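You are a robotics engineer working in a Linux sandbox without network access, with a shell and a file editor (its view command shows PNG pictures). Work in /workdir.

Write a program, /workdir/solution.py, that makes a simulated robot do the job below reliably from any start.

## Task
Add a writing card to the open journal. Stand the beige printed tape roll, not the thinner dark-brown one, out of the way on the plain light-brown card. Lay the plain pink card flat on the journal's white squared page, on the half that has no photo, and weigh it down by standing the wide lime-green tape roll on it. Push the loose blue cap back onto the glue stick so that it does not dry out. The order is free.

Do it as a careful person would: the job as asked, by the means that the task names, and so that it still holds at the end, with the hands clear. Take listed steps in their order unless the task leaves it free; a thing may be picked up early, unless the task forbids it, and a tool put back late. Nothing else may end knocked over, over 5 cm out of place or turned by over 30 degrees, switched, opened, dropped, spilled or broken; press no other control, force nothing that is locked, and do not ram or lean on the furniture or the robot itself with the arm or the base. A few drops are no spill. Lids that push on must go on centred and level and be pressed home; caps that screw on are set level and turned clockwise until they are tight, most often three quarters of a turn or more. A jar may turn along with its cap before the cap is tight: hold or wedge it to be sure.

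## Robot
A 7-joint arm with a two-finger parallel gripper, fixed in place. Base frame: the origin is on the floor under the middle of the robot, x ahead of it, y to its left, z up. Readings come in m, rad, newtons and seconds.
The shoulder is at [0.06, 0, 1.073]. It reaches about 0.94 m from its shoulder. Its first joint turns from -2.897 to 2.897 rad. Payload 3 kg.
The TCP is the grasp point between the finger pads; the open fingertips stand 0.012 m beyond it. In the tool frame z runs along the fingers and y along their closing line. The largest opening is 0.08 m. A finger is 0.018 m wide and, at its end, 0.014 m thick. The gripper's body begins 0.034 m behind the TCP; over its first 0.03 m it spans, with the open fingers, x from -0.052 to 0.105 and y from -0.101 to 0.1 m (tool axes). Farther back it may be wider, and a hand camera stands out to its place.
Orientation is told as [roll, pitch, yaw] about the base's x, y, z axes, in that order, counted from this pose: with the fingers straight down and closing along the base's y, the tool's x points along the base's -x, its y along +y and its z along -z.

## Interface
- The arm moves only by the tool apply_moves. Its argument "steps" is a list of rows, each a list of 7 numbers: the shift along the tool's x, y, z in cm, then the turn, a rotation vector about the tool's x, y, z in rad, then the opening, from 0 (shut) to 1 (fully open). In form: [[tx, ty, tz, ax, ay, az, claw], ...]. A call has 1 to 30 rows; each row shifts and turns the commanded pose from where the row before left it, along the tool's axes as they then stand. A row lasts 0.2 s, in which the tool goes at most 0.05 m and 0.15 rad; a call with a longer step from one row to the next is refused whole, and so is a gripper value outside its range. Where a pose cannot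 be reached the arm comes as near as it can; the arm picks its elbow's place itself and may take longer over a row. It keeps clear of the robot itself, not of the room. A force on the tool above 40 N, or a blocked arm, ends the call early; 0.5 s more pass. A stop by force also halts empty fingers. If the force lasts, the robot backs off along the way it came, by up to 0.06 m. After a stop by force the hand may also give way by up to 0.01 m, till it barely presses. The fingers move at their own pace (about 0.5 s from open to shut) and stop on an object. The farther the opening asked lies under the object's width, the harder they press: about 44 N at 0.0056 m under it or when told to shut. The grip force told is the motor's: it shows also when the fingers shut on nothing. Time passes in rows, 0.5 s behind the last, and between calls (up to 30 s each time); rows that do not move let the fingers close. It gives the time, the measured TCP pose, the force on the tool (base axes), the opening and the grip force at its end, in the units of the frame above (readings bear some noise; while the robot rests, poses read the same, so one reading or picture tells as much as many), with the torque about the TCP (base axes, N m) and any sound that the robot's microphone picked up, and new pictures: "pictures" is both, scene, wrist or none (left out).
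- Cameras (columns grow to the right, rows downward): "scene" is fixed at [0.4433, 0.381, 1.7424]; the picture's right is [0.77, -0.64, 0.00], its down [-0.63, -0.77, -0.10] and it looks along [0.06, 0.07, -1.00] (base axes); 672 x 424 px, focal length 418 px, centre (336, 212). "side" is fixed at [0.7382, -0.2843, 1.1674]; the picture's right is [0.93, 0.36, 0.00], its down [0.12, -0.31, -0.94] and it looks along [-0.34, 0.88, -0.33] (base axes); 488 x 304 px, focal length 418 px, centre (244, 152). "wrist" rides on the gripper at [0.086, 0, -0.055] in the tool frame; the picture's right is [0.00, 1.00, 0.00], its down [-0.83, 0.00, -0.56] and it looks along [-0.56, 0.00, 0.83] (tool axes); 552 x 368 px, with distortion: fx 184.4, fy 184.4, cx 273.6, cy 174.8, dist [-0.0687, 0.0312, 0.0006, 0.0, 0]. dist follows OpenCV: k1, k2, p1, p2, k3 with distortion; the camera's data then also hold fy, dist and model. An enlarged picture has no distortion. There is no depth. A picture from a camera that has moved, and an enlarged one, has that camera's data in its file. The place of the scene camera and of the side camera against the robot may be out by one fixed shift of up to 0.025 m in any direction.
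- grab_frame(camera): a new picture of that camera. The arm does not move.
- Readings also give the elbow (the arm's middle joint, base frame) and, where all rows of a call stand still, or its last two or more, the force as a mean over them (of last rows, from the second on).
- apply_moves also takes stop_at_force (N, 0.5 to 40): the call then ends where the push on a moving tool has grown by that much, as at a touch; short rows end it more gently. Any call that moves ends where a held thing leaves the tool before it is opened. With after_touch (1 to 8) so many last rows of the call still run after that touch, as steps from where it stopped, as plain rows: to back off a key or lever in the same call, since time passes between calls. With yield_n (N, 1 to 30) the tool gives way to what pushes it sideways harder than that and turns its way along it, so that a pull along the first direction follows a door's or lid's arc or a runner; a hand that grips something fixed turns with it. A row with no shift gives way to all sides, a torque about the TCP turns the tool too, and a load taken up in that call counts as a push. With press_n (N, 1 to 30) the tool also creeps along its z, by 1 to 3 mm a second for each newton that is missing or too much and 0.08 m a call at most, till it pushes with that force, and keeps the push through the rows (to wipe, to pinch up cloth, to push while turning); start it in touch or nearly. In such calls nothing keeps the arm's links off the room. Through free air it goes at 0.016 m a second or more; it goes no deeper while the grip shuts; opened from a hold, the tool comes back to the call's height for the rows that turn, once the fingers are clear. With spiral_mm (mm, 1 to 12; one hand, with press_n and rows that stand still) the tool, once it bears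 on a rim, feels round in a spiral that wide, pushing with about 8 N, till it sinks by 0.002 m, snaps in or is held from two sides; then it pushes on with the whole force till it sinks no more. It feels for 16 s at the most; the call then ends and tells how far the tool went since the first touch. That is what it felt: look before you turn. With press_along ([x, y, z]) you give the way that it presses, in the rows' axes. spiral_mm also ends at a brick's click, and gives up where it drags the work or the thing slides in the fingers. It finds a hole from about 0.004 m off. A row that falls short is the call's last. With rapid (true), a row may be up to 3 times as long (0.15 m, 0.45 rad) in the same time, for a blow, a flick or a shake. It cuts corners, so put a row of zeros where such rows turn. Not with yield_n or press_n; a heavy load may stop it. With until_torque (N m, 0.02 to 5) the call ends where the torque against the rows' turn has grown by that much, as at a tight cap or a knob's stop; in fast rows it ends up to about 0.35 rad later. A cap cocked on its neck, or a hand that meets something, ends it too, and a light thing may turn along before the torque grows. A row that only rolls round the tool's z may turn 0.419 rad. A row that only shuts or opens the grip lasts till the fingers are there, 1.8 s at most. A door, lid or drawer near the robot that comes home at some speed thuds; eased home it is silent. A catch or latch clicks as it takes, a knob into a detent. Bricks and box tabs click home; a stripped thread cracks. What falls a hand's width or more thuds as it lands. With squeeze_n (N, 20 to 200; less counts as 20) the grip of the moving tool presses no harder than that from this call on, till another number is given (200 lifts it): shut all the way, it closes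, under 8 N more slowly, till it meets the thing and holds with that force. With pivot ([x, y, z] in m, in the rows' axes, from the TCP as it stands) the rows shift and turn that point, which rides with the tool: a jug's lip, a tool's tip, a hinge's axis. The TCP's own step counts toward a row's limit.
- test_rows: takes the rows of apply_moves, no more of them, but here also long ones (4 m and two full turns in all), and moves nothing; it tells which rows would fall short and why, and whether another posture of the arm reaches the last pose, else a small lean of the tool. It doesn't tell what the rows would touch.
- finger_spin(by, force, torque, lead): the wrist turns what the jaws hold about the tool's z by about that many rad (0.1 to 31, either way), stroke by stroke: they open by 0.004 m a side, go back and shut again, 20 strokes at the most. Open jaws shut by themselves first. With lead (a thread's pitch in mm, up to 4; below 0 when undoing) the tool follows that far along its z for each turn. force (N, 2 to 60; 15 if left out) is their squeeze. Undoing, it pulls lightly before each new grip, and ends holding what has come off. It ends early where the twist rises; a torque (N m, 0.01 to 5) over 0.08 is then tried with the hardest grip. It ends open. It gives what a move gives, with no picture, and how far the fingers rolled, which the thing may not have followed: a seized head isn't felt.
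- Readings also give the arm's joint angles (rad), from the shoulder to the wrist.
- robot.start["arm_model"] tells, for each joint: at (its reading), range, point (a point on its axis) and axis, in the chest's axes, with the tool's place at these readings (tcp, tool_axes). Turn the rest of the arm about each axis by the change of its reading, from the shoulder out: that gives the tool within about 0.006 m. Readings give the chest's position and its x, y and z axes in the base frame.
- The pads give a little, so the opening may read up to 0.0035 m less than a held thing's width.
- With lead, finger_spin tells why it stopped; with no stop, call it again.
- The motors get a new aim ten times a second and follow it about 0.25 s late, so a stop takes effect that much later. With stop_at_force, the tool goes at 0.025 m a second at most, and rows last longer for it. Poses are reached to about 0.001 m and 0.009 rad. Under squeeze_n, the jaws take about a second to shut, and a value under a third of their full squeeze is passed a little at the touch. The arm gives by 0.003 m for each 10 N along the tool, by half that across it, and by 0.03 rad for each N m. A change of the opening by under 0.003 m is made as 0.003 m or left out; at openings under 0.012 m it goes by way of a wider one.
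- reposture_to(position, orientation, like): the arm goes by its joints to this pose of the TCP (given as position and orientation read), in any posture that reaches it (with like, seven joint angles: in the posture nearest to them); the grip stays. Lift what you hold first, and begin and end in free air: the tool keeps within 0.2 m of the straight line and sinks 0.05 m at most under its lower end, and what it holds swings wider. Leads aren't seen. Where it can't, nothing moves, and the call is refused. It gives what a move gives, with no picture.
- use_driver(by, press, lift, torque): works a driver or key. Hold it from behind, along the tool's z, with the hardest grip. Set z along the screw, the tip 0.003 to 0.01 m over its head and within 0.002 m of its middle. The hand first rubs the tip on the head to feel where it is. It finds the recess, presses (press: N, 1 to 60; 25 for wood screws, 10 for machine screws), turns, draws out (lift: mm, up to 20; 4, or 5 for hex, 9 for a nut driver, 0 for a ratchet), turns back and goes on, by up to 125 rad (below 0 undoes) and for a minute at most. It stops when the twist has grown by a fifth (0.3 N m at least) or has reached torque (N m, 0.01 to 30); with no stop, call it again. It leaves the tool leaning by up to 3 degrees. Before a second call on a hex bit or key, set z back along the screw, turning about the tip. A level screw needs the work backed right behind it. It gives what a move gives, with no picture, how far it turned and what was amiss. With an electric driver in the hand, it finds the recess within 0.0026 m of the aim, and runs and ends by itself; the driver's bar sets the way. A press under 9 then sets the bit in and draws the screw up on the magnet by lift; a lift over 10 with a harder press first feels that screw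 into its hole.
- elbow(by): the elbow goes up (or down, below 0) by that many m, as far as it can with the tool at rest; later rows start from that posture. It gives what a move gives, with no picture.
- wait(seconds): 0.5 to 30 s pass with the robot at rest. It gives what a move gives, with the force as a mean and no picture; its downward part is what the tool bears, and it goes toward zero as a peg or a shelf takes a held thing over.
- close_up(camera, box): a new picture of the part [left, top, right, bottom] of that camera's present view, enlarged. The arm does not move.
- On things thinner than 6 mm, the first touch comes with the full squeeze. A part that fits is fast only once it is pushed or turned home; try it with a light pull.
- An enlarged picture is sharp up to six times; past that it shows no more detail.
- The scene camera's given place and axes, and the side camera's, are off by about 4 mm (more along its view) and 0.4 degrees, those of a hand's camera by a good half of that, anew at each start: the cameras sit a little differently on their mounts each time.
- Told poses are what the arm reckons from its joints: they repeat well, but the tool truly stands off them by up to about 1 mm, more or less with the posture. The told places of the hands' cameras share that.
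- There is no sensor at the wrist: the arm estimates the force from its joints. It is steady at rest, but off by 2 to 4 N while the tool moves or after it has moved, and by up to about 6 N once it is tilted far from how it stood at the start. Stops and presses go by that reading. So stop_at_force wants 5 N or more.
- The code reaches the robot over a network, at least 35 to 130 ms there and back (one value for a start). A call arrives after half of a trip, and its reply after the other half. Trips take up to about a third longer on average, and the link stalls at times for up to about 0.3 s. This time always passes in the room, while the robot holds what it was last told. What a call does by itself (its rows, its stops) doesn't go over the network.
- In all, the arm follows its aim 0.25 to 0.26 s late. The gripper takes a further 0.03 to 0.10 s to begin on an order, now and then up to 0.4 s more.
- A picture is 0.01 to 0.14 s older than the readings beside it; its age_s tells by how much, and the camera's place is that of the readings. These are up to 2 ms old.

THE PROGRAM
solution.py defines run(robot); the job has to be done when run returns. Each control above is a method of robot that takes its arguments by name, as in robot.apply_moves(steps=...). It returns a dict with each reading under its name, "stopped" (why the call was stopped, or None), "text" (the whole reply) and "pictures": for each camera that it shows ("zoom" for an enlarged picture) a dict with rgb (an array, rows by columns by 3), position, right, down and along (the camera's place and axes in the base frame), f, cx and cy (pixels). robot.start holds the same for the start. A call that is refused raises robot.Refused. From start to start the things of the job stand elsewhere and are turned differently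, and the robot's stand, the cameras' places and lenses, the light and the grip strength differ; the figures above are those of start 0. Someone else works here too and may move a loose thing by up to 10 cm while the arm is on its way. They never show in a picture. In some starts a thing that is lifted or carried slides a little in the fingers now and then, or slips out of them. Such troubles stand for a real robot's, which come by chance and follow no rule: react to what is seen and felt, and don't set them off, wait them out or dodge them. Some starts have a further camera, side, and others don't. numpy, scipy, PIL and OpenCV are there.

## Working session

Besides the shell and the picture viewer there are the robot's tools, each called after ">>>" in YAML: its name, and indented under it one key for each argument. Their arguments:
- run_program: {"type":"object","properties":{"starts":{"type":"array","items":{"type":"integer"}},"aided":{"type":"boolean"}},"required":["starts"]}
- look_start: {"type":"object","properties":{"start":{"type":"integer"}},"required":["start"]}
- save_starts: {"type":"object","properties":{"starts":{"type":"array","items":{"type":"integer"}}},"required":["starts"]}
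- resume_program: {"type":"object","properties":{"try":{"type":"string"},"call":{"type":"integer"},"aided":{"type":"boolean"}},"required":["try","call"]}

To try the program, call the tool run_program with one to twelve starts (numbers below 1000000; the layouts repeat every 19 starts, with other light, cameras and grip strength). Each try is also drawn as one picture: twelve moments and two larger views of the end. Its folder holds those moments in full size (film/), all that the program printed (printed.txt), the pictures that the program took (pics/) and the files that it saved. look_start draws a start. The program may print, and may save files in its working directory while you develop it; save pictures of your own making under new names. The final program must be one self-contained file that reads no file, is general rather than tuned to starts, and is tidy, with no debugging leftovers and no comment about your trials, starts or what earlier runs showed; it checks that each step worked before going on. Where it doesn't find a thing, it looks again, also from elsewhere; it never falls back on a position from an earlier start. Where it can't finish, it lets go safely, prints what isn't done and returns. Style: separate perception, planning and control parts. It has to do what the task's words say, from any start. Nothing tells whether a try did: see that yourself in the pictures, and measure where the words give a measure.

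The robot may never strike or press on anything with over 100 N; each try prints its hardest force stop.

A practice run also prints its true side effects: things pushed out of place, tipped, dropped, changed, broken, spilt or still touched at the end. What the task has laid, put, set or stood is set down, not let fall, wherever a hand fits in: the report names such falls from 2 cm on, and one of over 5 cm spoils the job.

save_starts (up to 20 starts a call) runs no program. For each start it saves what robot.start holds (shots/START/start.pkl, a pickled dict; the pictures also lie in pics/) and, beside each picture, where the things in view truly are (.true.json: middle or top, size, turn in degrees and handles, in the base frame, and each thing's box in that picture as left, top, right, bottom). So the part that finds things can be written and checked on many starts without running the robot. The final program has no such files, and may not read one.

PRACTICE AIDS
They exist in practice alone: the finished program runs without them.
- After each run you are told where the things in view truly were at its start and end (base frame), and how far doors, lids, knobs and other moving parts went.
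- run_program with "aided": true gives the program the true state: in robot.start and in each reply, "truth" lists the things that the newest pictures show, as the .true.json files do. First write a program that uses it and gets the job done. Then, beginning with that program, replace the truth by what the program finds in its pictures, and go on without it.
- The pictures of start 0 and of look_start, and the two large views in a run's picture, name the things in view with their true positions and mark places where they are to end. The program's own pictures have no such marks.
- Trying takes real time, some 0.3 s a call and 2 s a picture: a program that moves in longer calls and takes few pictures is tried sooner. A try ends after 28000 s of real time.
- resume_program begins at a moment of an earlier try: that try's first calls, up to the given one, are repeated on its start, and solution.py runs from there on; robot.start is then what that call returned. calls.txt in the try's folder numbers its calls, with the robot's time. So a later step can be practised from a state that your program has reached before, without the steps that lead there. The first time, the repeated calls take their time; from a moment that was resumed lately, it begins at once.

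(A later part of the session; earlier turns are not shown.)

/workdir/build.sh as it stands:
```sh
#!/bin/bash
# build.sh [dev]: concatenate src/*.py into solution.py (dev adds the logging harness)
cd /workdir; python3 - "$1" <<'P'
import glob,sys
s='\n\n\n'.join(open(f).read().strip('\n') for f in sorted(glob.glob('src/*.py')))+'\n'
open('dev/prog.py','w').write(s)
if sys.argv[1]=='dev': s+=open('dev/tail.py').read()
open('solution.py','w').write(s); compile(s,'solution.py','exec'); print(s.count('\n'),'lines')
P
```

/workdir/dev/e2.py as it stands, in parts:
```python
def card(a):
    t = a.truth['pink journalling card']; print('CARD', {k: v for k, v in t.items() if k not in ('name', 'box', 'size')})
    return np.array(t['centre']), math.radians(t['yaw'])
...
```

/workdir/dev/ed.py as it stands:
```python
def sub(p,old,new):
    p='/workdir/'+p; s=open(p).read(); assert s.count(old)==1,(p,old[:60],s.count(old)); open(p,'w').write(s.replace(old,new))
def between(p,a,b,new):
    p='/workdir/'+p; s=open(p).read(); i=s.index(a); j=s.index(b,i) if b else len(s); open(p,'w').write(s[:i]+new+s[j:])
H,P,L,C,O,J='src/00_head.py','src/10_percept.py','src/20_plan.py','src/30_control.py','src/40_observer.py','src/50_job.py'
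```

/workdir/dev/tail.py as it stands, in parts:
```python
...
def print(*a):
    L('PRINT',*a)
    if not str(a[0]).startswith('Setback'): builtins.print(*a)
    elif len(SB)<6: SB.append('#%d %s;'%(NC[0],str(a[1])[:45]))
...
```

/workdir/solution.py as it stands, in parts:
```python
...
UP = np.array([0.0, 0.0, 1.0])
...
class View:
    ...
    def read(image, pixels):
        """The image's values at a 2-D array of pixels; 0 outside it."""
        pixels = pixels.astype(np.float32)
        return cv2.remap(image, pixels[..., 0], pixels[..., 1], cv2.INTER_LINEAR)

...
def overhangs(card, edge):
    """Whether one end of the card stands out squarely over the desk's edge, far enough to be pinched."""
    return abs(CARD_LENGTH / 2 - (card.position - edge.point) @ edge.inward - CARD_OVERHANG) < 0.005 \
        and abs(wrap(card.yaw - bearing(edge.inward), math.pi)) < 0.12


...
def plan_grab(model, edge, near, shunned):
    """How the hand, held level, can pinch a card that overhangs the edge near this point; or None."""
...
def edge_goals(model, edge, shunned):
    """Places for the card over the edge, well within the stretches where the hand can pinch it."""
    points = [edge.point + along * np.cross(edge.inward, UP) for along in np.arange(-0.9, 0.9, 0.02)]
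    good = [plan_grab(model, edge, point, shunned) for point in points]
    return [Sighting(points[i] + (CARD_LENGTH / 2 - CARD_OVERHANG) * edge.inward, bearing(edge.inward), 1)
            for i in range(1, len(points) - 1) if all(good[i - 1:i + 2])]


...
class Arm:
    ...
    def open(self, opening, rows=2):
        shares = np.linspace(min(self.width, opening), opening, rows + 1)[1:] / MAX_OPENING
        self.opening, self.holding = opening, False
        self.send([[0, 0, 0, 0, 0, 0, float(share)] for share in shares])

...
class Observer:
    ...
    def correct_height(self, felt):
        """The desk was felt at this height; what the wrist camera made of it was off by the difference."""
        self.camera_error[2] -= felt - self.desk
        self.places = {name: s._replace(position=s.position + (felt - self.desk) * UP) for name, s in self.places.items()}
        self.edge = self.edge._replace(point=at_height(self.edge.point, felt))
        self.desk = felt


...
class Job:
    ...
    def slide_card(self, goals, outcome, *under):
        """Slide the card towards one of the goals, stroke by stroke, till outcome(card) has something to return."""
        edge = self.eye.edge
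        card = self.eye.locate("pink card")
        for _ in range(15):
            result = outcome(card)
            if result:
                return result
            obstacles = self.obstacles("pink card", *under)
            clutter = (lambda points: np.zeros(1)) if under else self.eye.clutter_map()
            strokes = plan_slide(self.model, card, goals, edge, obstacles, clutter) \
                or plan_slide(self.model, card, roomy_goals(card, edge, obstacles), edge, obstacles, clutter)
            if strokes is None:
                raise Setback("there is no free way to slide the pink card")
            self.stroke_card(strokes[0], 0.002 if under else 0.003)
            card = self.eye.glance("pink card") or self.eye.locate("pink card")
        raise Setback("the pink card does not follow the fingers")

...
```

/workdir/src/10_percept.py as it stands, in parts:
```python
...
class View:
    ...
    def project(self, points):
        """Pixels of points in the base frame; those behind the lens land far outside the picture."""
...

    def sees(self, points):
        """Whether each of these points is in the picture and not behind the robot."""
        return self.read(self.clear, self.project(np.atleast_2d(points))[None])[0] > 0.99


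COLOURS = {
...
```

```bash
cd /workdir; cat > /tmp/e3.py <<'EOF'
from ed import *
sub(O,'''        self.camera_error[2] -= felt - self.desk
        self.places = {name: s._replace(position=s.position + (felt - self.desk) * UP) for name, s in self.places.items()}
''','''        rise = felt - self.desk
        self.camera_error[2] -= rise
        self.places = {name: seen._replace(position=seen.position + rise * UP) for name, seen in self.places.items()}
''')
sub(J,'''        edge = self.eye.edge
        return self.slide_card(edge_goals(self.model, edge, self.bad_grabs),
                               lambda card: overhangs(card, edge) and plan_grab(self.model, edge, card.position, self.bad_grabs))
''','''        edge = self.eye.edge

        def grab(seen):
            return overhangs(seen, edge) and plan_grab(self.model, edge, seen.position, self.bad_grabs)

        return self.slide_card(edge_goals(self.model, edge, self.bad_grabs), grab)
''')
EOF
PYTHONPATH=dev python3 /tmp/e3.py; ./build.sh; python3 - <<'EOF'
import ast,collections
src=open('/workdir/solution.py').read(); t=ast.parse(src)
uses=collections.Counter()
for n in ast.walk(t):
    if isinstance(n,ast.Name) and isinstance(n.ctx,ast.Load): uses[n.id]+=1
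    if isinstance(n,ast.Attribute) and isinstance(n.ctx,ast.Load): uses[n.attr]+=1
for n in ast.walk(t):
    if isinstance(n,(ast.FunctionDef,ast.ClassDef)) and not uses[n.name] and not n.name.startswith('__'): print('unused def',n.name)
    if isinstance(n,ast.Name) and isinstance(n.ctx,ast.Store) and not uses[n.id] and n.id!='_': print('unused name',n.id,n.lineno)
    if isinstance(n,ast.Attribute) and isinstance(n.ctx,ast.Store) and not uses[n.attr]: print('unused attr',n.attr,n.lineno)
    if isinstance(n,ast.FunctionDef):
        loads={m.id for m in ast.walk(n) if isinstance(m,ast.Name)and isinstance(m.ctx,ast.Load)}
        for a in n.args.args:
            if a.arg not in loads and a.arg!='self': print('unused arg',n.name,a.arg)
        for m in ast.walk(n):
            if isinstance(m,ast.Name) and isinstance(m.ctx,ast.Store) and m.id not in loads and m.id!='_': print('unused local',n.name,m.id)
print(max(map(len,src.splitlines())))
EOF
grep -n -i "truth\|aided\|trial\|debug\|start 0\|todo" solution.py | head -20; grep -o 'colour("[a-z ]*")\|("[a-z ]*", ' solution.py | sort | uniq -c | sort -rn | head -40
```

```text
1762 lines
unused def sees
119
317:    trials = []
323:        trials.append(np.column_stack([spots[hit], yaws[hit]]))
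324:    trials = np.vstack(trials)
326:    scores = shape_scores(view, sketch, trials[:, :3], trials[:, 3])
329:        best = trials[scores.argmax()]
330:        scores[np.hypot(*(trials[:, :2] - best[:2]).T) < 0.025] = 0
342:        trials = place + moves * size
343:        scores = shape_scores(view, shape, trials[:, :3], trials[:, 3])
344:        place = np.average(trials, 0, np.exp((scores / scores.max() - 1) / 0.01))
381:        def misses(trial):
382:            pixels = view.project(np.vstack([piece.points for piece in outline(trial)]))
385:        numbers = least_squares(lambda trial: np.r_[misses(trial) * weights, (trial - guess) * pull], numbers,
      7 ("cap", 
      6 ("bluish", 
      5 ("not blue", 
      5 ("lime roll", 
      4 ("desk", 
      3 colour("desk")
      3 ("beige roll", 
      2 ("pink card", 
      2 ("page", 
      2 ("dark", 
      2 ("capped stick", 
      2 ("blue", 
      1 colour("pink")
      1 ("xyz", 
      1 ("wrist", 
      1 ("scene", 
      1 ("put the glue stick back in its place", 
      1 ("push the cap onto the glue stick", 
      1 ("paper", 
      1 ("paper or pink", 
      1 ("lay the pink card on the free half of the page", 
      1 ("hole", 
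      1 ("grey", 
      1 ("glue stick", 
      1 ("fy", 
      1 ("brown card", 
      1 ("bright", 
```

```bash
cd /workdir; cat > /tmp/e4.py <<'EOF'
from ed import *
sub(P,'''
    def sees(self, points):
        """Whether each of these points is in the picture and not behind the robot."""
        return self.read(self.clear, self.project(np.atleast_2d(points))[None])[0] > 0.99
''','')
EOF
PYTHONPATH=dev python3 /tmp/e4.py; sed -i 's/\btrials\b/places/g; s/\btrial\b/values/g' src/10_percept.py; sed -n '/^def find_shape/,/^Piece/p;/^def fit_outline/,/^def level_piece/p' src/10_percept.py; ./build.sh; awk 'length>120{print FILENAME": "FNR": "length}' solution.py; python3 -c "import solution"; cp solution.py dev/clean_v1.py
```

```text
def find_shape(view, shape, centre, radius, allowed=None, count=1):
    """The best places for a shape within a radius of a centre and at its height, best first."""
    step = 0.008 if shape.symmetry else 0.004
    span = np.arange(-radius, radius + step / 2, step)
    spots = grid(span, span)
    spots = spots[np.hypot(spots[:, 0], spots[:, 1]) <= radius] + centre
    if allowed is not None:
        spots = spots[allowed(spots)]
    seed_colour, seed_point = shape.seed
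    seed_image = cv2.dilate(view.colour(seed_colour) * view.clear, np.ones((3, 3), np.uint8))
    places = []
    for yaw in np.arange(0, shape.symmetry or 0.1, math.pi / 18):
        yaws = shape_yaws(view, shape, spots, np.full(len(spots), yaw))
        u, v = np.rint(view.project(placed(np.array([seed_point], float), spots, yaws)[:, 0])).astype(int).T
        hit = (u >= 0) & (v >= 0) & (u < view.width) & (v < view.height)
        hit[hit] = seed_image[v[hit], u[hit]] > 0.4
        places.append(np.column_stack([spots[hit], yaws[hit]]))
    places = np.vstack(places)
    sketch = shape._replace(parts=[(colour, points[::3], power) for colour, points, power in shape.parts])
    scores = shape_scores(view, sketch, places[:, :3], places[:, 3])
    found = []
    while len(found) < count + 3 and len(scores) and scores.max() > 0:
        best = places[scores.argmax()]
        scores[np.hypot(*(places[:, :2] - best[:2]).T) < 0.025] = 0
        found.append(climb(view, shape, best, step))
    found.sort(key=lambda sighting: -sighting.score)
    return [s for i, s in enumerate(found) if all(gap(s.position, t.position) > 0.02 for t in found[:i])][:count]


def climb(view, shape, place, step):
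    """Improve a place (x, y, z, yaw) on ever finer grids."""
    offsets = np.linspace(-1, 1, 5)
    moves = grid(offsets, offsets, offsets * 20 if shape.symmetry else [0.0])
    moves = np.insert(moves, 2, 0.0, axis=1)
    for size in (step, step / 2, step / 4):
        places = place + moves * size
        scores = shape_scores(view, shape, places[:, :3], places[:, 3])
        place = np.average(places, 0, np.exp((scores / scores.max() - 1) / 0.01))
    return Sighting(place[:3], place[3], scores.max())


Piece = namedtuple("Piece", "image points normals tangents")    # of an outline; the image is brighter inside
def fit_outline(view, outline, guess, reaches, pull=1.0):
    """Adjust a model's numbers till its outline(numbers), a list of pieces, lies on the picture's edges.

    pull holds each number to its guess (pixels per unit). Returns the numbers and the
    share of the visible outline that lies on an edge."""
    numbers = guess = np.array(guess, float)
    distance = np.linalg.norm(outline(guess)[0].points.mean(0) - view.origin)
    slack = 1 + 0.0003 * view.focal[0] / distance       # pixels by which a true edge may miss the model
    for reach in reaches:
        found = [find_edges(view, piece, reach) for piece in outline(numbers)]
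        targets, across, weights, seen = (np.concatenate(column) for column in zip(*found))

        def misses(values):
            pixels = view.project(np.vstack([piece.points for piece in outline(values)]))
            return ((pixels - targets) * across).sum(1)

        numbers = least_squares(lambda values: np.r_[misses(values) * weights, (values - guess) * pull], numbers,
                                loss="soft_l1", f_scale=slack / 4, x_scale=1e-3).x
    return numbers, float(weights @ (np.abs(misses(numbers)) < slack) / max(seen.sum(), 0.5 * len(seen)))


def level_piece(image, points, normals, position, yaw):
1758 lines
```

>>> run_program:
  starts: [1000,1001,1002,1003,1004,1005,1006,1007,1008,1009]

```text
start 1000: the program ran to its end; ended at 300 s after 193 calls; force stops 0; side effects: none; picture: runs/043_start1000/film.png
truly, at the start (base frame, m): vintage label tape roll middle [0.4, 0.698, 0.767], turned -172.0 degrees; kraft journalling card middle [0.258, 0.447, 0.75], turned -95.0 degrees; pink journalling card middle [0.352, 0.417, 0.75], turned 179.0 degrees; squared page lower half top [0.421, 0.699, 0.754], turned 2.0 degrees; wide lime tape roll middle [0.159, 0.731, 0.766], turned 157.0 degrees; glue stick middle [0.53, 0.357, 0.79], turned 154.0 degrees; glue cap middle [0.61, 0.49, 0.764], turned 0.0 degrees
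truly, at the end (base frame, m): vintage label tape roll middle [0.258, 0.448, 0.763], turned -170.0 degrees; kraft journalling card middle [0.258, 0.447, 0.75], turned -95.0 degrees; pink journalling card middle [0.419, 0.7, 0.755], turned -180.0 degrees; squared page lower half top [0.421, 0.699, 0.754], turned 2.0 degrees; wide lime tape roll middle [0.418, 0.698, 0.771], turned 138.0 degrees; glue stick middle [0.529, 0.357, 0.79], turned 154.0 degrees; glue cap middle [0.529, 0.357, 0.829], turned -5.0 degrees; bead page marker middle [0.471, 0.642, 0.755], turned to 0.4 degrees (shut -100.0, open 100.0); bead page marker middle [0.487, 0.643, 0.755], turned to 0.4 degrees (shut -100.0, open 100.0); small kraft tape roll middle [0.673, 0.66, 0.756], turned -78.0 degrees; double-sided tape roll middle [0.788, 0.588, 0.754], turned -93.0 degrees
truly, parts that move: bead page marker turns from -100 (shut) to 100 (open) degrees: 0.4 at the start, 0.4 to 0.4 on the way, 0.4 at the end; bead page marker turns from -100 (shut) to 100 (open) degrees: 0.4 at the start, 0.4 to 0.4 on the way, 0.4 at the end; squared page turns from 0 (shut) to 180 (open) degrees: 180 at the start, 180 to 180 on the way, 180 at the end; journal front cover turns from 0 (shut) to 180 (open) degrees: 180 at the start, 180 to 180 on the way, 180 at the end; checked page turns from 0 (shut) to 180 (open) degrees: -0 at the start, -0 to -0 on the way, -0 at the end; tea-stained page turns from 0 (shut) to 180 (open) degrees: -0 at the start, -0 to -0 on the way, -0 at the end; blue page turns from 0 (shut) to 180 (open) degrees: -0 at the start, -0 to -0 on the way, -0 at the end; wallet flap turns from 179 (shut) to 0 (open) degrees: -0 at the start, -0 to -0 on the way, -0 at the end
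All done.

start 1001: the program ran to its end; ended at 267 s after 181 calls; force stops 0; side effects: none; picture: runs/043_start1001/film.png
truly, at the start (base frame, m): vintage label tape roll middle [0.689, -0.349, 0.767], turned 79.0 degrees; kraft journalling card middle [0.44, -0.197, 0.75], turned 116.0 degrees; pink journalling card middle [0.314, -0.337, 0.75], turned 58.0 degrees; squared page lower half top [0.699, -0.371, 0.754], turned -88.0 degrees; wide lime tape roll middle [0.731, -0.109, 0.766], turned 67.0 degrees; glue stick middle [0.404, -0.423, 0.79], turned 107.0 degrees; glue cap middle [0.49, -0.56, 0.764], turned -90.0 degrees
truly, at the end (base frame, m): vintage label tape roll middle [0.44, -0.198, 0.763], turned 81.0 degrees; kraft journalling card middle [0.44, -0.197, 0.75], turned 116.0 degrees; pink journalling card middle [0.7, -0.369, 0.755], turned 91.0 degrees; squared page lower half top [0.699, -0.371, 0.754], turned -88.0 degrees; wide lime tape roll middle [0.699, -0.37, 0.771], turned 46.0 degrees; glue stick middle [0.404, -0.422, 0.79], turned 107.0 degrees; glue cap middle [0.404, -0.422, 0.829], turned -89.0 degrees; bead page marker middle [0.642, -0.421, 0.755], turned to 0.4 degrees (shut -100.0, open 100.0); bead page marker middle [0.643, -0.437, 0.755], turned to 0.4 degrees (shut -100.0, open 100.0); pen cap middle [0.549, -0.06, 0.756], turned -88.0 degrees; small kraft tape roll middle [0.66, -0.623, 0.756], turned -168.0 degrees; squared page middle [0.755, -0.371, 0.754], turned to 180.0 degrees (shut 0.0, open 180.0); journal front cover middle [0.755, -0.37, 0.752], turned to 180.0 degrees (shut 0.0, open 180.0); checked page middle [0.758, -0.468, 0.757], turned to -0.0 degrees (shut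 0.0, open 180.0); tea-stained page middle [0.758, -0.47, 0.756], turned to -0.0 degrees (shut 0.0, open 180.0); blue page middle [0.759, -0.472, 0.755], turned to -0.0 degrees (shut 0.0, open 180.0)
truly, parts that move: bead page marker turns from -100 (shut) to 100 (open) degrees: 0.4 at the start, 0.4 to 0.4 on the way, 0.4 at the end; bead page marker turns from -100 (shut) to 100 (open) degrees: 0.4 at the start, 0.4 to 0.4 on the way, 0.4 at the end; squared page turns from 0 (shut) to 180 (open) degrees: 180 at the start, 180 to 180 on the way, 180 at the end; journal front cover turns from 0 (shut) to 180 (open) degrees: 180 at the start, 180 to 180 on the way, 180 at the end; checked page turns from 0 (shut) to 180 (open) degrees: -0 at the start, -0 to -0 on the way, -0 at the end; tea-stained page turns from 0 (shut) to 180 (open) degrees: -0 at the start, -0 to -0 on the way, -0 at the end; blue page turns from 0 (shut) to 180 (open) degrees: -0 at the start, -0 to -0 on the way, -0 at the end; wallet flap turns from 179 (shut) to 0 (open) degrees: -0 at the start, -0 to -0 on the way, -0 at the end
All done.

start 1002: the program ran to its end; ended at 263 s after 175 calls; force stops 0; side effects: none; picture: runs/043_start1002/film.png
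truly, at the start (base frame, m): vintage label tape roll middle [0.65, -0.347, 0.767], turned 35.0 degrees; kraft journalling card middle [0.45, -0.229, 0.75], turned -52.0 degrees; pink journalling card middle [0.307, -0.284, 0.75], turned 82.0 degrees; squared page lower half top [0.649, -0.371, 0.754], turned -88.0 degrees; wide lime tape roll middle [0.681, -0.109, 0.766], turned 67.0 degrees; glue stick middle [0.244, -0.561, 0.79], turned 52.0 degrees; glue cap middle [0.44, -0.56, 0.764], turned -90.0 degrees; bead page marker middle [0.592, -0.421, 0.755], turned to 0.4 degrees (shut -100.0, open 100.0); bead page marker middle [0.593, -0.437, 0.755], turned to 0.4 degrees (shut -100.0, open 100.0); pen cap middle [0.499, -0.06, 0.756], turned -88.0 degrees
truly, at the end (base frame, m): vintage label tape roll middle [0.449, -0.229, 0.763], turned 35.0 degrees; kraft journalling card middle [0.449, -0.229, 0.75], turned -52.0 degrees; pink journalling card middle [0.65, -0.37, 0.755], turned 91.0 degrees; squared page lower half top [0.649, -0.371, 0.754], turned -88.0 degrees; wide lime tape roll middle [0.649, -0.372, 0.771], turned 45.0 degrees; glue stick middle [0.243, -0.563, 0.79], turned 52.0 degrees; glue cap middle [0.243, -0.563, 0.829], turned -105.0 degrees; bead page marker middle [0.593, -0.437, 0.755], turned to 0.4 degrees (shut -100.0, open 100.0); bead page marker middle [0.592, -0.421, 0.755], turned to 0.4 degrees (shut -100.0, open 100.0); double-sided tape roll middle [0.538, -0.738, 0.754], turned 177.0 degrees; small kraft tape roll middle [0.61, -0.623, 0.756], turned -168.0 degrees
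truly, parts that move: bead page marker turns from -100 (shut) to 100 (open) degrees: 0.4 at the start, 0.4 to 0.4 on the way, 0.4 at the end; bead page marker turns from -100 (shut) to 100 (open) degrees: 0.4 at the start, 0.4 to 0.4 on the way, 0.4 at the end; squared page turns from 0 (shut) to 180 (open) degrees: 180 at the start, 180 to 180 on the way, 180 at the end; journal front cover turns from 0 (shut) to 180 (open) degrees: 180 at the start, 180 to 180 on the way, 180 at the end; checked page turns from 0 (shut) to 180 (open) degrees: -0 at the start, -0 to -0 on the way, -0 at the end; tea-stained page turns from 0 (shut) to 180 (open) degrees: -0 at the start, -0 to -0 on the way, -0 at the end; blue page turns from 0 (shut) to 180 (open) degrees: -0 at the start, -0 to -0 on the way, -0 at the end; wallet flap turns from 179 (shut) to 0 (open) degrees: -0 at the start, -0 to -0 on the way, -0 at the end
All done.

start 1003: the program ran to its end; ended at 389 s after 261 calls; force stops 0; side effects: none; picture: runs/043_start1003/film.png
truly, at the start (base frame, m): vintage label tape roll middle [0.347, 0.706, 0.767], turned 72.0 degrees; kraft journalling card middle [0.216, 0.392, 0.75], turned 165.0 degrees; pink journalling card middle [0.338, 0.32, 0.75], turned 124.0 degrees; squared page lower half top [0.371, 0.699, 0.754], turned 2.0 degrees; wide lime tape roll middle [0.109, 0.731, 0.766], turned 157.0 degrees; glue stick middle [0.508, 0.406, 0.79], turned -173.0 degrees; pen cap middle [0.06, 0.549, 0.756], turned 2.0 degrees; black journal pen middle [0.006, 0.547, 0.755], turned 2.0 degrees; meadow sticker photo middle [-0.023, 0.616, 0.751], turned 0.0 degrees; floral washi strip middle [-0.02, 0.692, 0.751], turned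 1.0 degrees; beach sticker photo middle [-0.107, 0.616, 0.751], turned 0.0 degrees; sticker liner board middle [-0.065, 0.68, 0.751], turned 0.0 degrees; star washi strip middle [-0.02, 0.728, 0.751], turned -1.0 degrees; word sticker middle [-0.01, 0.774, 0.751], turned 0.0 degrees; vintage washi strip middle [-0.11, 0.692, 0.751], turned 2.0 degrees; long ochre card middle [0.155, 0.807, 0.75], turned 18.0 degrees
truly, at the end (base frame, m): vintage label tape roll middle [0.216, 0.394, 0.763], turned 160.0 degrees; kraft journalling card middle [0.216, 0.392, 0.75], turned 165.0 degrees; pink journalling card middle [0.369, 0.7, 0.755], turned -180.0 degrees; squared page lower half top [0.371, 0.699, 0.754], turned 2.0 degrees; wide lime tape roll middle [0.367, 0.699, 0.771], turned 137.0 degrees; glue stick middle [0.507, 0.406, 0.79], turned -174.0 degrees; glue cap middle [0.507, 0.406, 0.829], turned -149.0 degrees; bead page marker middle [0.437, 0.643, 0.755], turned to 0.4 degrees (shut -100.0, open 100.0); bead page marker middle [0.421, 0.642, 0.755], turned to 0.4 degrees (shut -100.0, open 100.0); small kraft tape roll middle [0.623, 0.66, 0.756], turned -78.0 degrees; double-sided tape roll middle [0.738, 0.588, 0.754], turned -93.0 degrees; playground photo middle [0.708, 0.661, 0.751], its own corners [[0.68, 0.599, 0.751], [0.756, 0.613, 0.751], [0.735, 0.723, 0.751], [0.66, 0.709, 0.751]], 100% lying open; black tape roll middle [0.617, 0.719, 0.756], turned -125.0 degrees; checked page middle [0.468, 0.758, 0.757], turned to -0.0 degrees (shut 0.0, open 180.0); tea-stained page middle [0.47, 0.759, 0.756], turned to -0.0 degrees (shut 0.0, open 180.0); blue page middle [0.472, 0.759, 0.755], turned to -0.0 degrees (shut 0.0, open 180.0)
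truly, parts that move: bead page marker turns from -100 (shut) to 100 (open) degrees: 0.4 at the start, 0.4 to 0.4 on the way, 0.4 at the end; bead page marker turns from -100 (shut) to 100 (open) degrees: 0.4 at the start, 0.4 to 0.4 on the way, 0.4 at the end; squared page turns from 0 (shut) to 180 (open) degrees: 180 at the start, 180 to 180 on the way, 180 at the end; journal front cover turns from 0 (shut) to 180 (open) degrees: 180 at the start, 180 to 180 on the way, 180 at the end; checked page turns from 0 (shut) to 180 (open) degrees: -0 at the start, -0 to -0 on the way, -0 at the end; tea-stained page turns from 0 (shut) to 180 (open) degrees: -0 at the start, -0 to -0 on the way, -0 at the end; blue page turns from 0 (shut) to 180 (open) degrees: -0 at the start, -0 to -0 on the way, -0 at the end; wallet flap turns from 179 (shut) to 0 (open) degrees: -0 at the start, -0 to -0 on the way, -0 at the end
Setback: the beige roll has moved
Setback: it slipped out of the fingers
Setback: the hand has no room, or no reach, to take it and set it down
All done.

start 1004: the program ran to its end; ended at 263 s after 177 calls; force stops 0; side effects: none; picture: runs/043_start1004/film.png
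truly, at the start (base frame, m): vintage label tape roll middle [0.427, 0.702, 0.767], turned -28.0 degrees; kraft journalling card middle [0.247, 0.372, 0.75], turned 46.0 degrees; pink journalling card middle [0.36, 0.333, 0.75], turned -172.0 degrees; squared page lower half top [0.421, 0.699, 0.754], turned 2.0 degrees; wide lime tape roll middle [0.159, 0.731, 0.766], turned 157.0 degrees; glue stick middle [0.708, 0.338, 0.79], turned -61.0 degrees; pen cap middle [0.11, 0.549, 0.756], turned 2.0 degrees; black journal pen middle [0.056, 0.547, 0.755], turned 2.0 degrees; meadow sticker photo middle [0.027, 0.616, 0.751], turned 0.0 degrees; bead page marker middle [0.471, 0.642, 0.755], turned to 0.4 degrees (shut -100.0, open 100.0); bead page marker middle [0.487, 0.643, 0.755], turned to 0.4 degrees (shut -100.0, open 100.0); floral washi strip middle [0.03, 0.692, 0.751], turned 1.0 degrees; sticker liner board middle [-0.015, 0.68, 0.751], turned 0.0 degrees; beach sticker photo middle [-0.057, 0.616, 0.751], turned 0.0 degrees; star washi strip middle [0.03, 0.728, 0.751], turned -1.0 degrees; navy paper sleeve middle [0.244, 0.803, 0.752], turned 9.0 degrees
truly, at the end (base frame, m): vintage label tape roll middle [0.246, 0.37, 0.763], turned -27.0 degrees; kraft journalling card middle [0.247, 0.372, 0.75], turned 46.0 degrees; pink journalling card middle [0.419, 0.7, 0.755], turned -180.0 degrees; squared page lower half top [0.421, 0.699, 0.754], turned 2.0 degrees; wide lime tape roll middle [0.421, 0.701, 0.771], turned 138.0 degrees; glue stick middle [0.709, 0.339, 0.79], turned -61.0 degrees; glue cap middle [0.709, 0.339, 0.829], turned -15.0 degrees; double-sided tape roll middle [0.788, 0.588, 0.754], turned -93.0 degrees; small kraft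 tape roll middle [0.673, 0.66, 0.756], turned -78.0 degrees; playground photo middle [0.758, 0.661, 0.751], its own corners [[0.73, 0.599, 0.751], [0.806, 0.613, 0.751], [0.785, 0.723, 0.751], [0.71, 0.709, 0.751]], 100% lying open; botanical book page middle [0.778, 0.658, 0.75], its own corners [[0.74, 0.57, 0.75], [0.858, 0.605, 0.75], [0.816, 0.747, 0.75], [0.698, 0.712, 0.75]], 100% lying open; bead page marker middle [0.487, 0.643, 0.755], turned to 0.4 degrees (shut -100.0, open 100.0); bead page marker middle [0.471, 0.642, 0.755], turned to 0.4 degrees (shut -100.0, open 100.0); black tape roll middle [0.667, 0.719, 0.756], turned -125.0 degrees; navy tape roll middle [0.744, 0.715, 0.757], turned 16.0 degrees; poem page middle [0.856, 0.685, 0.751], its own corners [[0.745, 0.633, 0.751], [0.885, 0.566, 0.75], [0.965, 0.737, 0.763], [0.828, 0.805, 0.75]], 100% lying open
truly, parts that move: bead page marker turns from -100 (shut) to 100 (open) degrees: 0.4 at the start, 0.4 to 0.4 on the way, 0.4 at the end; bead page marker turns from -100 (shut) to 100 (open) degrees: 0.4 at the start, 0.4 to 0.4 on the way, 0.4 at the end; squared page turns from 0 (shut) to 180 (open) degrees: 180 at the start, 180 to 180 on the way, 180 at the end; journal front cover turns from 0 (shut) to 180 (open) degrees: 180 at the start, 180 to 180 on the way, 180 at the end; checked page turns from 0 (shut) to 180 (open) degrees: -0 at the start, -0 to -0 on the way, -0 at the end; tea-stained page turns from 0 (shut) to 180 (open) degrees: -0 at the start, -0 to -0 on the way, -0 at the end; blue page turns from 0 (shut) to 180 (open) degrees: -0 at the start, -0 to -0 on the way, -0 at the end; wallet flap turns from 179 (shut) to 0 (open) degrees: -0 at the start, -0 to -0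 on the way, -0 at the end
All done.

start 1005: the program ran to its end; ended at 315 s after 197 calls; force stops 0; side effects: none; picture: runs/043_start1005/film.png
truly, at the start (base frame, m): vintage label tape roll middle [0.64, -0.478, 0.767], turned -143.0 degrees; kraft journalling card middle [0.35, -0.303, 0.75], turned 45.0 degrees; pink journalling card middle [0.262, -0.461, 0.75], turned -179.0 degrees; squared page lower half top [0.649, -0.471, 0.754], turned -88.0 degrees; wide lime tape roll middle [0.681, -0.209, 0.766], turned 67.0 degrees; glue stick middle [0.254, -0.764, 0.79], turned -97.0 degrees; pen cap middle [0.499, -0.16, 0.756], turned -88.0 degrees; black journal pen middle [0.497, -0.106, 0.755], turned -88.0 degrees; bead page marker middle [0.592, -0.521, 0.755], turned to 0.4 degrees (shut -100.0, open 100.0); bead page marker middle [0.593, -0.537, 0.755], turned to 0.4 degrees (shut -100.0, open 100.0); meadow sticker photo middle [0.566, -0.077, 0.751], turned -90.0 degrees; glue cap middle [0.44, -0.66, 0.764], turned -90.0 degrees
truly, at the end (base frame, m): vintage label tape roll middle [0.352, -0.304, 0.763], turned -150.0 degrees; kraft journalling card middle [0.35, -0.303, 0.75], turned 45.0 degrees; pink journalling card middle [0.65, -0.471, 0.755], turned -90.0 degrees; squared page lower half top [0.649, -0.471, 0.754], turned -88.0 degrees; wide lime tape roll middle [0.65, -0.47, 0.771], turned 46.0 degrees; glue stick middle [0.254, -0.764, 0.79], turned -96.0 degrees; glue cap middle [0.254, -0.764, 0.829], turned -105.0 degrees; double-sided tape roll middle [0.538, -0.838, 0.754], turned 177.0 degrees; small kraft tape roll middle [0.61, -0.723, 0.756], turned -168.0 degrees; playground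 photo middle [0.611, -0.808, 0.751], its own corners [[0.549, -0.78, 0.751], [0.563, -0.856, 0.751], [0.673, -0.835, 0.751], [0.659, -0.76, 0.751]], 100% lying open; botanical book page middle [0.608, -0.828, 0.75], its own corners [[0.52, -0.79, 0.75], [0.555, -0.908, 0.75], [0.697, -0.866, 0.75], [0.662, -0.748, 0.75]], 100% lying open; bead page marker middle [0.593, -0.537, 0.755], turned to 0.4 degrees (shut -100.0, open 100.0); bead page marker middle [0.592, -0.521, 0.755], turned to 0.4 degrees (shut -100.0, open 100.0)
truly, parts that move: bead page marker turns from -100 (shut) to 100 (open) degrees: 0.4 at the start, 0.4 to 0.4 on the way, 0.4 at the end; bead page marker turns from -100 (shut) to 100 (open) degrees: 0.4 at the start, 0.4 to 0.4 on the way, 0.4 at the end; squared page turns from 0 (shut) to 180 (open) degrees: 180 at the start, 180 to 180 on the way, 180 at the end; journal front cover turns from 0 (shut) to 180 (open) degrees: 180 at the start, 180 to 180 on the way, 180 at the end; checked page turns from 0 (shut) to 180 (open) degrees: -0 at the start, -0 to -0 on the way, -0 at the end; tea-stained page turns from 0 (shut) to 180 (open) degrees: -0 at the start, -0 to -0 on the way, -0 at the end; blue page turns from 0 (shut) to 180 (open) degrees: -0 at the start, -0 to -0 on the way, -0 at the end; wallet flap turns from 179 (shut) to 0 (open) degrees: -0 at the start, -0 to -0 on the way, -0 at the end
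All done.

start 1006: the program ran to its end; ended at 312 s after 215 calls; force stops 0; side effects: none; picture: runs/043_start1006/film.png
truly, at the start (base frame, m): vintage label tape roll middle [0.398, 0.695, 0.767], turned -103.0 degrees; kraft journalling card middle [0.282, 0.497, 0.75], turned -90.0 degrees; pink journalling card middle [0.407, 0.449, 0.75], turned 159.0 degrees; squared page lower half top [0.421, 0.699, 0.754], turned 2.0 degrees; wide lime tape roll middle [0.159, 0.731, 0.766], turned 157.0 degrees; glue stick middle [0.758, 0.347, 0.79], turned 161.0 degrees; pen cap middle [0.11, 0.549, 0.756], turned 2.0 degrees; black journal pen middle [0.056, 0.547, 0.755], turned 2.0 degrees; meadow sticker photo middle [0.027, 0.616, 0.751], turned 0.0 degrees; beach sticker photo middle [-0.057, 0.616, 0.751], turned 0.0 degrees; floral washi strip middle [0.03, 0.692, 0.751], turned 1.0 degrees; sticker liner board middle [-0.015, 0.68, 0.751], turned 0.0 degrees; vintage washi strip middle [-0.06, 0.692, 0.751], turned 2.0 degrees; star washi strip middle [0.03, 0.728, 0.751], turned -1.0 degrees
truly, at the end (base frame, m): vintage label tape roll middle [0.283, 0.498, 0.763], turned -101.0 degrees; kraft journalling card middle [0.282, 0.497, 0.75], turned -90.0 degrees; pink journalling card middle [0.42, 0.7, 0.755], turned -180.0 degrees; squared page lower half top [0.421, 0.699, 0.754], turned 2.0 degrees; wide lime tape roll middle [0.421, 0.701, 0.771], turned -139.0 degrees; glue stick middle [0.757, 0.347, 0.79], turned 161.0 degrees; glue cap middle [0.757, 0.347, 0.829], turned -28.0 degrees; double-sided tape roll middle [0.788, 0.588, 0.754], turned -93.0 degrees; small kraft tape roll middle [0.673, 0.66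, 0.756], turned -78.0 degrees; playground photo middle [0.758, 0.661, 0.751], its own corners [[0.73, 0.599, 0.751], [0.806, 0.613, 0.751], [0.785, 0.723, 0.751], [0.71, 0.709, 0.751]], 100% lying open; botanical book page middle [0.778, 0.658, 0.75], its own corners [[0.74, 0.57, 0.75], [0.858, 0.605, 0.75], [0.816, 0.747, 0.75], [0.698, 0.712, 0.75]], 100% lying open; poem page middle [0.856, 0.685, 0.751], its own corners [[0.745, 0.633, 0.751], [0.885, 0.566, 0.75], [0.965, 0.737, 0.763], [0.828, 0.805, 0.75]], 100% lying open; navy tape roll middle [0.744, 0.715, 0.757], turned 16.0 degrees; bead page marker middle [0.487, 0.643, 0.755], turned to 0.4 degrees (shut -100.0, open 100.0); black tape roll middle [0.667, 0.719, 0.756], turned -125.0 degrees; charcoal tape roll middle [0.792, 0.732, 0.761], turned 63.0 degrees
truly, parts that move: squared page turns from 0 (shut) to 180 (open) degrees: 180 at the start, 180 to 180 on the way, 180 at the end; journal front cover turns from 0 (shut) to 180 (open) degrees: 180 at the start, 180 to 180 on the way, 180 at the end; checked page turns from 0 (shut) to 180 (open) degrees: -0 at the start, -0 to -0 on the way, -0 at the end; tea-stained page turns from 0 (shut) to 180 (open) degrees: -0 at the start, -0 to -0 on the way, -0 at the end; blue page turns from 0 (shut) to 180 (open) degrees: -0 at the start, -0 to -0 on the way, -0 at the end; wallet flap turns from 179 (shut) to 0 (open) degrees: -0 at the start, -0 to -0 on the way, -0 at the end; bead page marker turns from -100 (shut) to 100 (open) degrees: 0.4 at the start, 0.4 to 0.4 on the way, 0.4 at the end; bead page marker turns from -100 (shut) to 100 (open) degrees: 0.4 at the start, 0.4 to 0.4 on the way, 0.4 at the end
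Setback: the lime roll has moved
Setback: it slipped out of the fingers
All done.

start 1007: the program ran to its end; ended at 235 s after 166 calls; force stops 0; side effects: none; picture: runs/043_start1007/film.png
truly, at the start (base frame, m): vintage label tape roll middle [0.449, 0.684, 0.767], turned -25.0 degrees; kraft journalling card middle [0.346, 0.486, 0.75], turned 51.0 degrees; pink journalling card middle [0.413, 0.318, 0.75], turned -154.0 degrees; squared page lower half top [0.471, 0.699, 0.754], turned 2.0 degrees; wide lime tape roll middle [0.209, 0.731, 0.766], turned 157.0 degrees; glue stick middle [0.759, 0.343, 0.79], turned 45.0 degrees; pen cap middle [0.16, 0.549, 0.756], turned 2.0 degrees; bead page marker middle [0.521, 0.642, 0.755], turned to 0.4 degrees (shut -100.0, open 100.0); bead page marker middle [0.537, 0.643, 0.755], turned to 0.4 degrees (shut -100.0, open 100.0); black journal pen middle [0.106, 0.547, 0.755], turned 2.0 degrees; glue cap middle [0.66, 0.49, 0.764], turned 0.0 degrees
truly, at the end (base frame, m): vintage label tape roll middle [0.347, 0.488, 0.763], turned -26.0 degrees; kraft journalling card middle [0.346, 0.486, 0.75], turned 51.0 degrees; pink journalling card middle [0.468, 0.7, 0.755], turned -180.0 degrees; squared page lower half top [0.471, 0.699, 0.754], turned 2.0 degrees; wide lime tape roll middle [0.466, 0.698, 0.771], turned 139.0 degrees; glue stick middle [0.759, 0.343, 0.79], turned 44.0 degrees; glue cap middle [0.759, 0.343, 0.829], turned -14.0 degrees; double-sided tape roll middle [0.838, 0.588, 0.754], turned -93.0 degrees; small kraft tape roll middle [0.723, 0.66, 0.756], turned -78.0 degrees; playground photo middle [0.808, 0.661, 0.751], its own corners [[0.78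, 0.599, 0.751], [0.856, 0.613, 0.751], [0.835, 0.723, 0.751], [0.76, 0.709, 0.751]], 100% lying open; botanical book page middle [0.828, 0.658, 0.75], its own corners [[0.79, 0.57, 0.75], [0.908, 0.605, 0.75], [0.866, 0.747, 0.75], [0.748, 0.712, 0.75]], 100% lying open; bead page marker middle [0.537, 0.643, 0.755], turned to 0.4 degrees (shut -100.0, open 100.0); bead page marker middle [0.521, 0.642, 0.755], turned to 0.4 degrees (shut -100.0, open 100.0); black tape roll middle [0.717, 0.719, 0.756], turned -125.0 degrees; navy tape roll middle [0.794, 0.715, 0.757], turned 16.0 degrees; poem page middle [0.906, 0.685, 0.751], its own corners [[0.795, 0.633, 0.751], [0.935, 0.566, 0.75], [1.015, 0.737, 0.763], [0.878, 0.805, 0.75]], 100% lying open
truly, parts that move: bead page marker turns from -100 (shut) to 100 (open) degrees: 0.4 at the start, 0.4 to 0.4 on the way, 0.4 at the end; bead page marker turns from -100 (shut) to 100 (open) degrees: 0.4 at the start, 0.4 to 0.4 on the way, 0.4 at the end; squared page turns from 0 (shut) to 180 (open) degrees: 180 at the start, 180 to 180 on the way, 180 at the end; journal front cover turns from 0 (shut) to 180 (open) degrees: 180 at the start, 180 to 180 on the way, 180 at the end; checked page turns from 0 (shut) to 180 (open) degrees: -0 at the start, -0 to -0 on the way, -0 at the end; tea-stained page turns from 0 (shut) to 180 (open) degrees: -0 at the start, -0 to -0 on the way, -0 at the end; blue page turns from 0 (shut) to 180 (open) degrees: -0 at the start, -0 to -0 on the way, -0 at the end; wallet flap turns from 179 (shut) to 0 (open) degrees: -0 at the start, -0 to -0 on the way, -0 at the end
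All done.

start 1008: the program ran to its end; ended at 330 s after 219 calls; force stops 0; side effects: none; picture: runs/043_start1008/film.png
truly, at the start (base frame, m): vintage label tape roll middle [0.451, 0.713, 0.767], turned -31.0 degrees; kraft journalling card middle [0.327, 0.509, 0.75], turned -103.0 degrees; pink journalling card middle [0.363, 0.333, 0.75], turned -77.0 degrees; squared page lower half top [0.471, 0.699, 0.754], turned 2.0 degrees; wide lime tape roll middle [0.209, 0.731, 0.766], turned 157.0 degrees; glue stick middle [0.757, 0.387, 0.79], turned 154.0 degrees
truly, at the end (base frame, m): vintage label tape roll middle [0.329, 0.511, 0.763], turned -173.0 degrees; kraft journalling card middle [0.327, 0.509, 0.75], turned -103.0 degrees; pink journalling card middle [0.471, 0.7, 0.755], turned 0.0 degrees; squared page lower half top [0.471, 0.699, 0.754], turned 2.0 degrees; wide lime tape roll middle [0.472, 0.698, 0.771], turned 138.0 degrees; glue stick middle [0.755, 0.386, 0.79], turned 153.0 degrees; glue cap middle [0.755, 0.386, 0.829], turned -13.0 degrees; double-sided tape roll middle [0.838, 0.588, 0.754], turned -93.0 degrees; small kraft tape roll middle [0.723, 0.66, 0.756], turned -78.0 degrees; playground photo middle [0.808, 0.661, 0.751], its own corners [[0.78, 0.599, 0.751], [0.856, 0.613, 0.751], [0.835, 0.723, 0.751], [0.76, 0.709, 0.751]], 100% lying open; botanical book page middle [0.828, 0.658, 0.75], its own corners [[0.79, 0.57, 0.75], [0.908, 0.605, 0.75], [0.866, 0.747, 0.75], [0.748, 0.712, 0.75]], 100% lying open; bead page marker middle [0.537, 0.643, 0.755], turned to 0.4 degrees (shut -100.0, open 100.0); bead page marker middle [0.521, 0.642, 0.755], turned to 0.4 degrees (shut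 -100.0, open 100.0); black tape roll middle [0.717, 0.719, 0.756], turned -125.0 degrees; navy tape roll middle [0.794, 0.715, 0.757], turned 16.0 degrees; poem page middle [0.906, 0.685, 0.751], its own corners [[0.795, 0.633, 0.751], [0.935, 0.566, 0.75], [1.015, 0.737, 0.763], [0.878, 0.805, 0.75]], 100% lying open
truly, parts that move: bead page marker turns from -100 (shut) to 100 (open) degrees: 0.4 at the start, 0.4 to 0.4 on the way, 0.4 at the end; bead page marker turns from -100 (shut) to 100 (open) degrees: 0.4 at the start, 0.4 to 0.4 on the way, 0.4 at the end; squared page turns from 0 (shut) to 180 (open) degrees: 180 at the start, 180 to 180 on the way, 180 at the end; journal front cover turns from 0 (shut) to 180 (open) degrees: 180 at the start, 180 to 180 on the way, 180 at the end; checked page turns from 0 (shut) to 180 (open) degrees: -0 at the start, -0 to -0 on the way, -0 at the end; tea-stained page turns from 0 (shut) to 180 (open) degrees: -0 at the start, -0 to -0 on the way, -0 at the end; blue page turns from 0 (shut) to 180 (open) degrees: -0 at the start, -0 to -0 on the way, -0 at the end; wallet flap turns from 179 (shut) to 0 (open) degrees: -0 at the start, -0 to -0 on the way, -0 at the end
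All done.

start 1009: the program ran to its end; ended at 256 s after 168 calls; force stops 0; side effects: none; picture: runs/043_start1009/film.png
truly, at the start (base frame, m): vintage label tape roll middle [0.649, -0.458, 0.767], turned 104.0 degrees; kraft journalling card middle [0.313, -0.299, 0.75], turned 146.0 degrees; pink journalling card middle [0.264, -0.472, 0.75], turned 47.0 degrees; squared page lower half top [0.649, -0.471, 0.754], turned -88.0 degrees; wide lime tape roll middle [0.681, -0.209, 0.766], turned 67.0 degrees; glue stick middle [0.209, -0.78, 0.79], turned 90.0 degrees
truly, at the end (base frame, m): vintage label tape roll middle [0.313, -0.3, 0.763], turned 92.0 degrees; kraft journalling card middle [0.314, -0.299, 0.75], turned 146.0 degrees; pink journalling card middle [0.651, -0.468, 0.755], turned 90.0 degrees; squared page lower half top [0.65, -0.471, 0.754], turned -88.0 degrees; wide lime tape roll middle [0.65, -0.468, 0.771], turned 48.0 degrees; glue stick middle [0.208, -0.78, 0.79], turned 91.0 degrees; glue cap middle [0.208, -0.78, 0.829], turned -109.0 degrees; double-sided tape roll middle [0.538, -0.838, 0.754], turned 177.0 degrees; small kraft tape roll middle [0.61, -0.723, 0.756], turned -168.0 degrees; playground photo middle [0.611, -0.808, 0.751], its own corners [[0.549, -0.781, 0.751], [0.563, -0.856, 0.751], [0.673, -0.835, 0.751], [0.659, -0.76, 0.751]], 100% lying open; botanical book page middle [0.608, -0.828, 0.75], its own corners [[0.52, -0.79, 0.75], [0.555, -0.908, 0.75], [0.697, -0.866, 0.75], [0.662, -0.748, 0.75]], 100% lying open
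truly, parts that move: squared page turns from 0 (shut) to 180 (open) degrees: 180 at the start, 180 to 180.1 on the way, 180 at the end; journal front cover turns from 0 (shut) to 180 (open) degrees: 180 at the start, 180 to 180 on the way, 180 at the end; checked page turns from 0 (shut) to 180 (open) degrees: -0 at the start, -0 to -0 on the way, -0 at the end; tea-stained page turns from 0 (shut) to 180 (open) degrees: -0 at the start, -0 to -0 on the way, -0 at the end; blue page turns from 0 (shut) to 180 (open) degrees: -0 at the start, -0 to -0 on the way, -0 at the end; bead page marker turns from -100 (shut) to 100 (open) degrees: 0.4 at the start, 0.4 to 0.4 on the way, 0.4 at the end; bead page marker turns from -100 (shut) to 100 (open) degrees: 0.4 at the start, 0.4 to 0.4 on the way, 0.4 at the end; bead page marker turns from -100 (shut) to 100 (open) degrees: 0.4 at the start, 0.4 to 0.4 on the way, 0.4 at the end
All done.
```

View /workdir/runs/043_start1003/film.png

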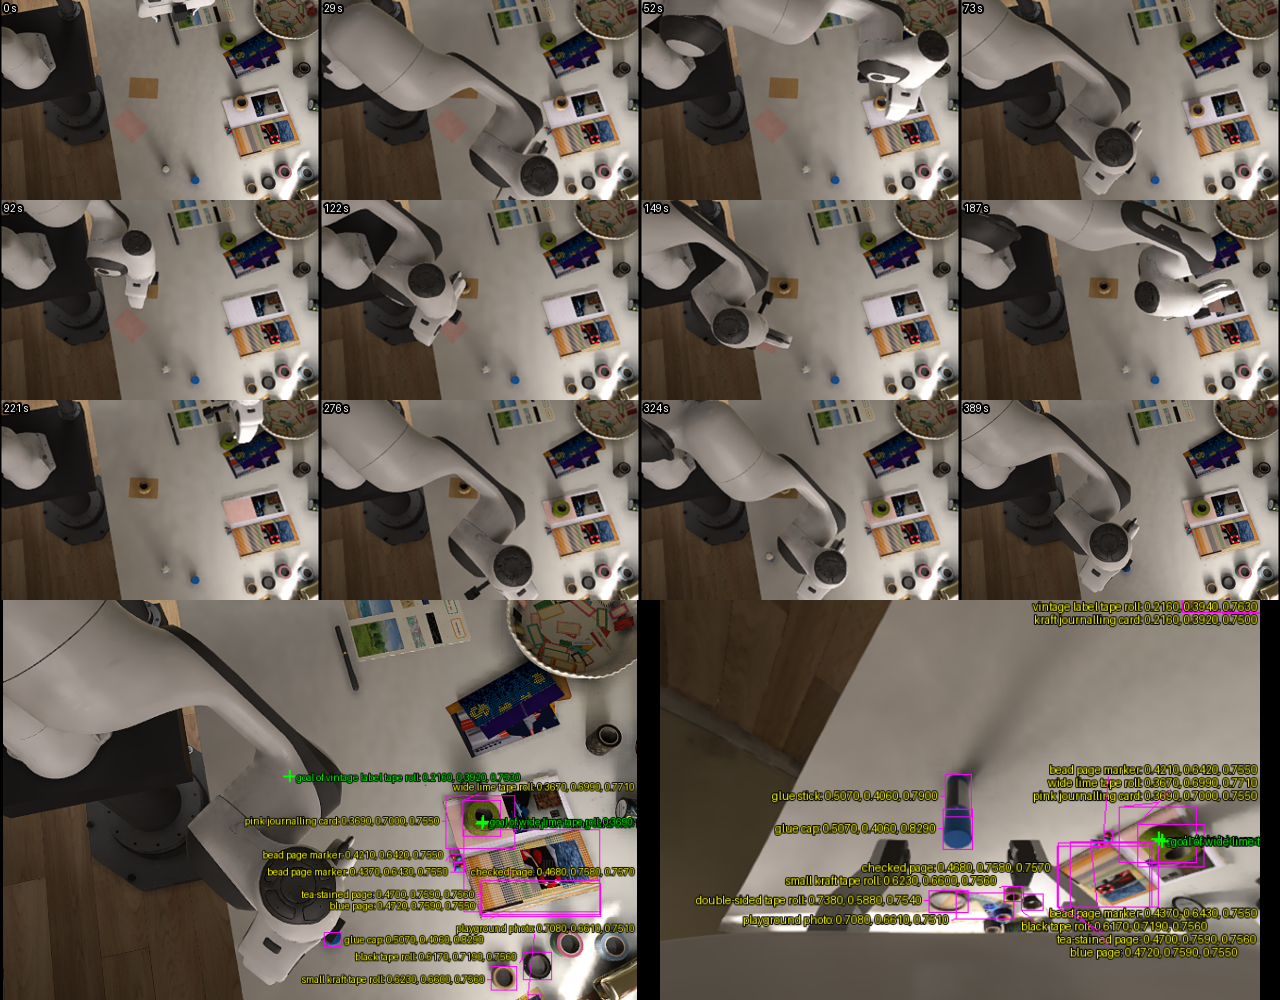

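```bash
cd /workdir; ls runs/043_start1003 runs/043_start1003/film; tail -32 runs/043_start1000/calls.txt | cut -c1-260
```

```text
runs/043_start1003:
calls.txt
film
film.png
pics
printed.txt
solution.py

runs/043_start1003/film:
00_0s.png
01_29s.png
02_52s.png
03_73s.png
04_92s.png
05_122s.png
06_149s.png
07_187s.png
08_221s.png
09_276s.png
10_324s.png
11_389s.png
162 259.0 s close_up
163 261.9 s apply_moves
164 262.1 s close_up
165 263.0 s apply_moves
166 264.4 s apply_moves
167 266.4 s apply_moves
168 268.8 s apply_moves
169 270.4 s apply_moves
170 270.5 s close_up
171 270.8 s close_up
172 275.6 s apply_moves
173 277.0 s apply_moves
174 279.2 s apply_moves
175 281.5 s apply_moves
176 282.7 s apply_moves
177 284.5 s apply_moves
178 285.7 s apply_moves
179 287.4 s apply_moves
180 288.4 s apply_moves
181 288.5 s close_up
182 291.0 s apply_moves
183 291.1 s close_up
184 291.4 s close_up
185 294.0 s apply_moves
186 294.2 s close_up
187 294.4 s close_up
188 295.6 s apply_moves
189 295.7 s close_up
190 296.0 s close_up
191 299.3 s apply_moves
192 299.4 s close_up
193 300.3 s apply_moves
```

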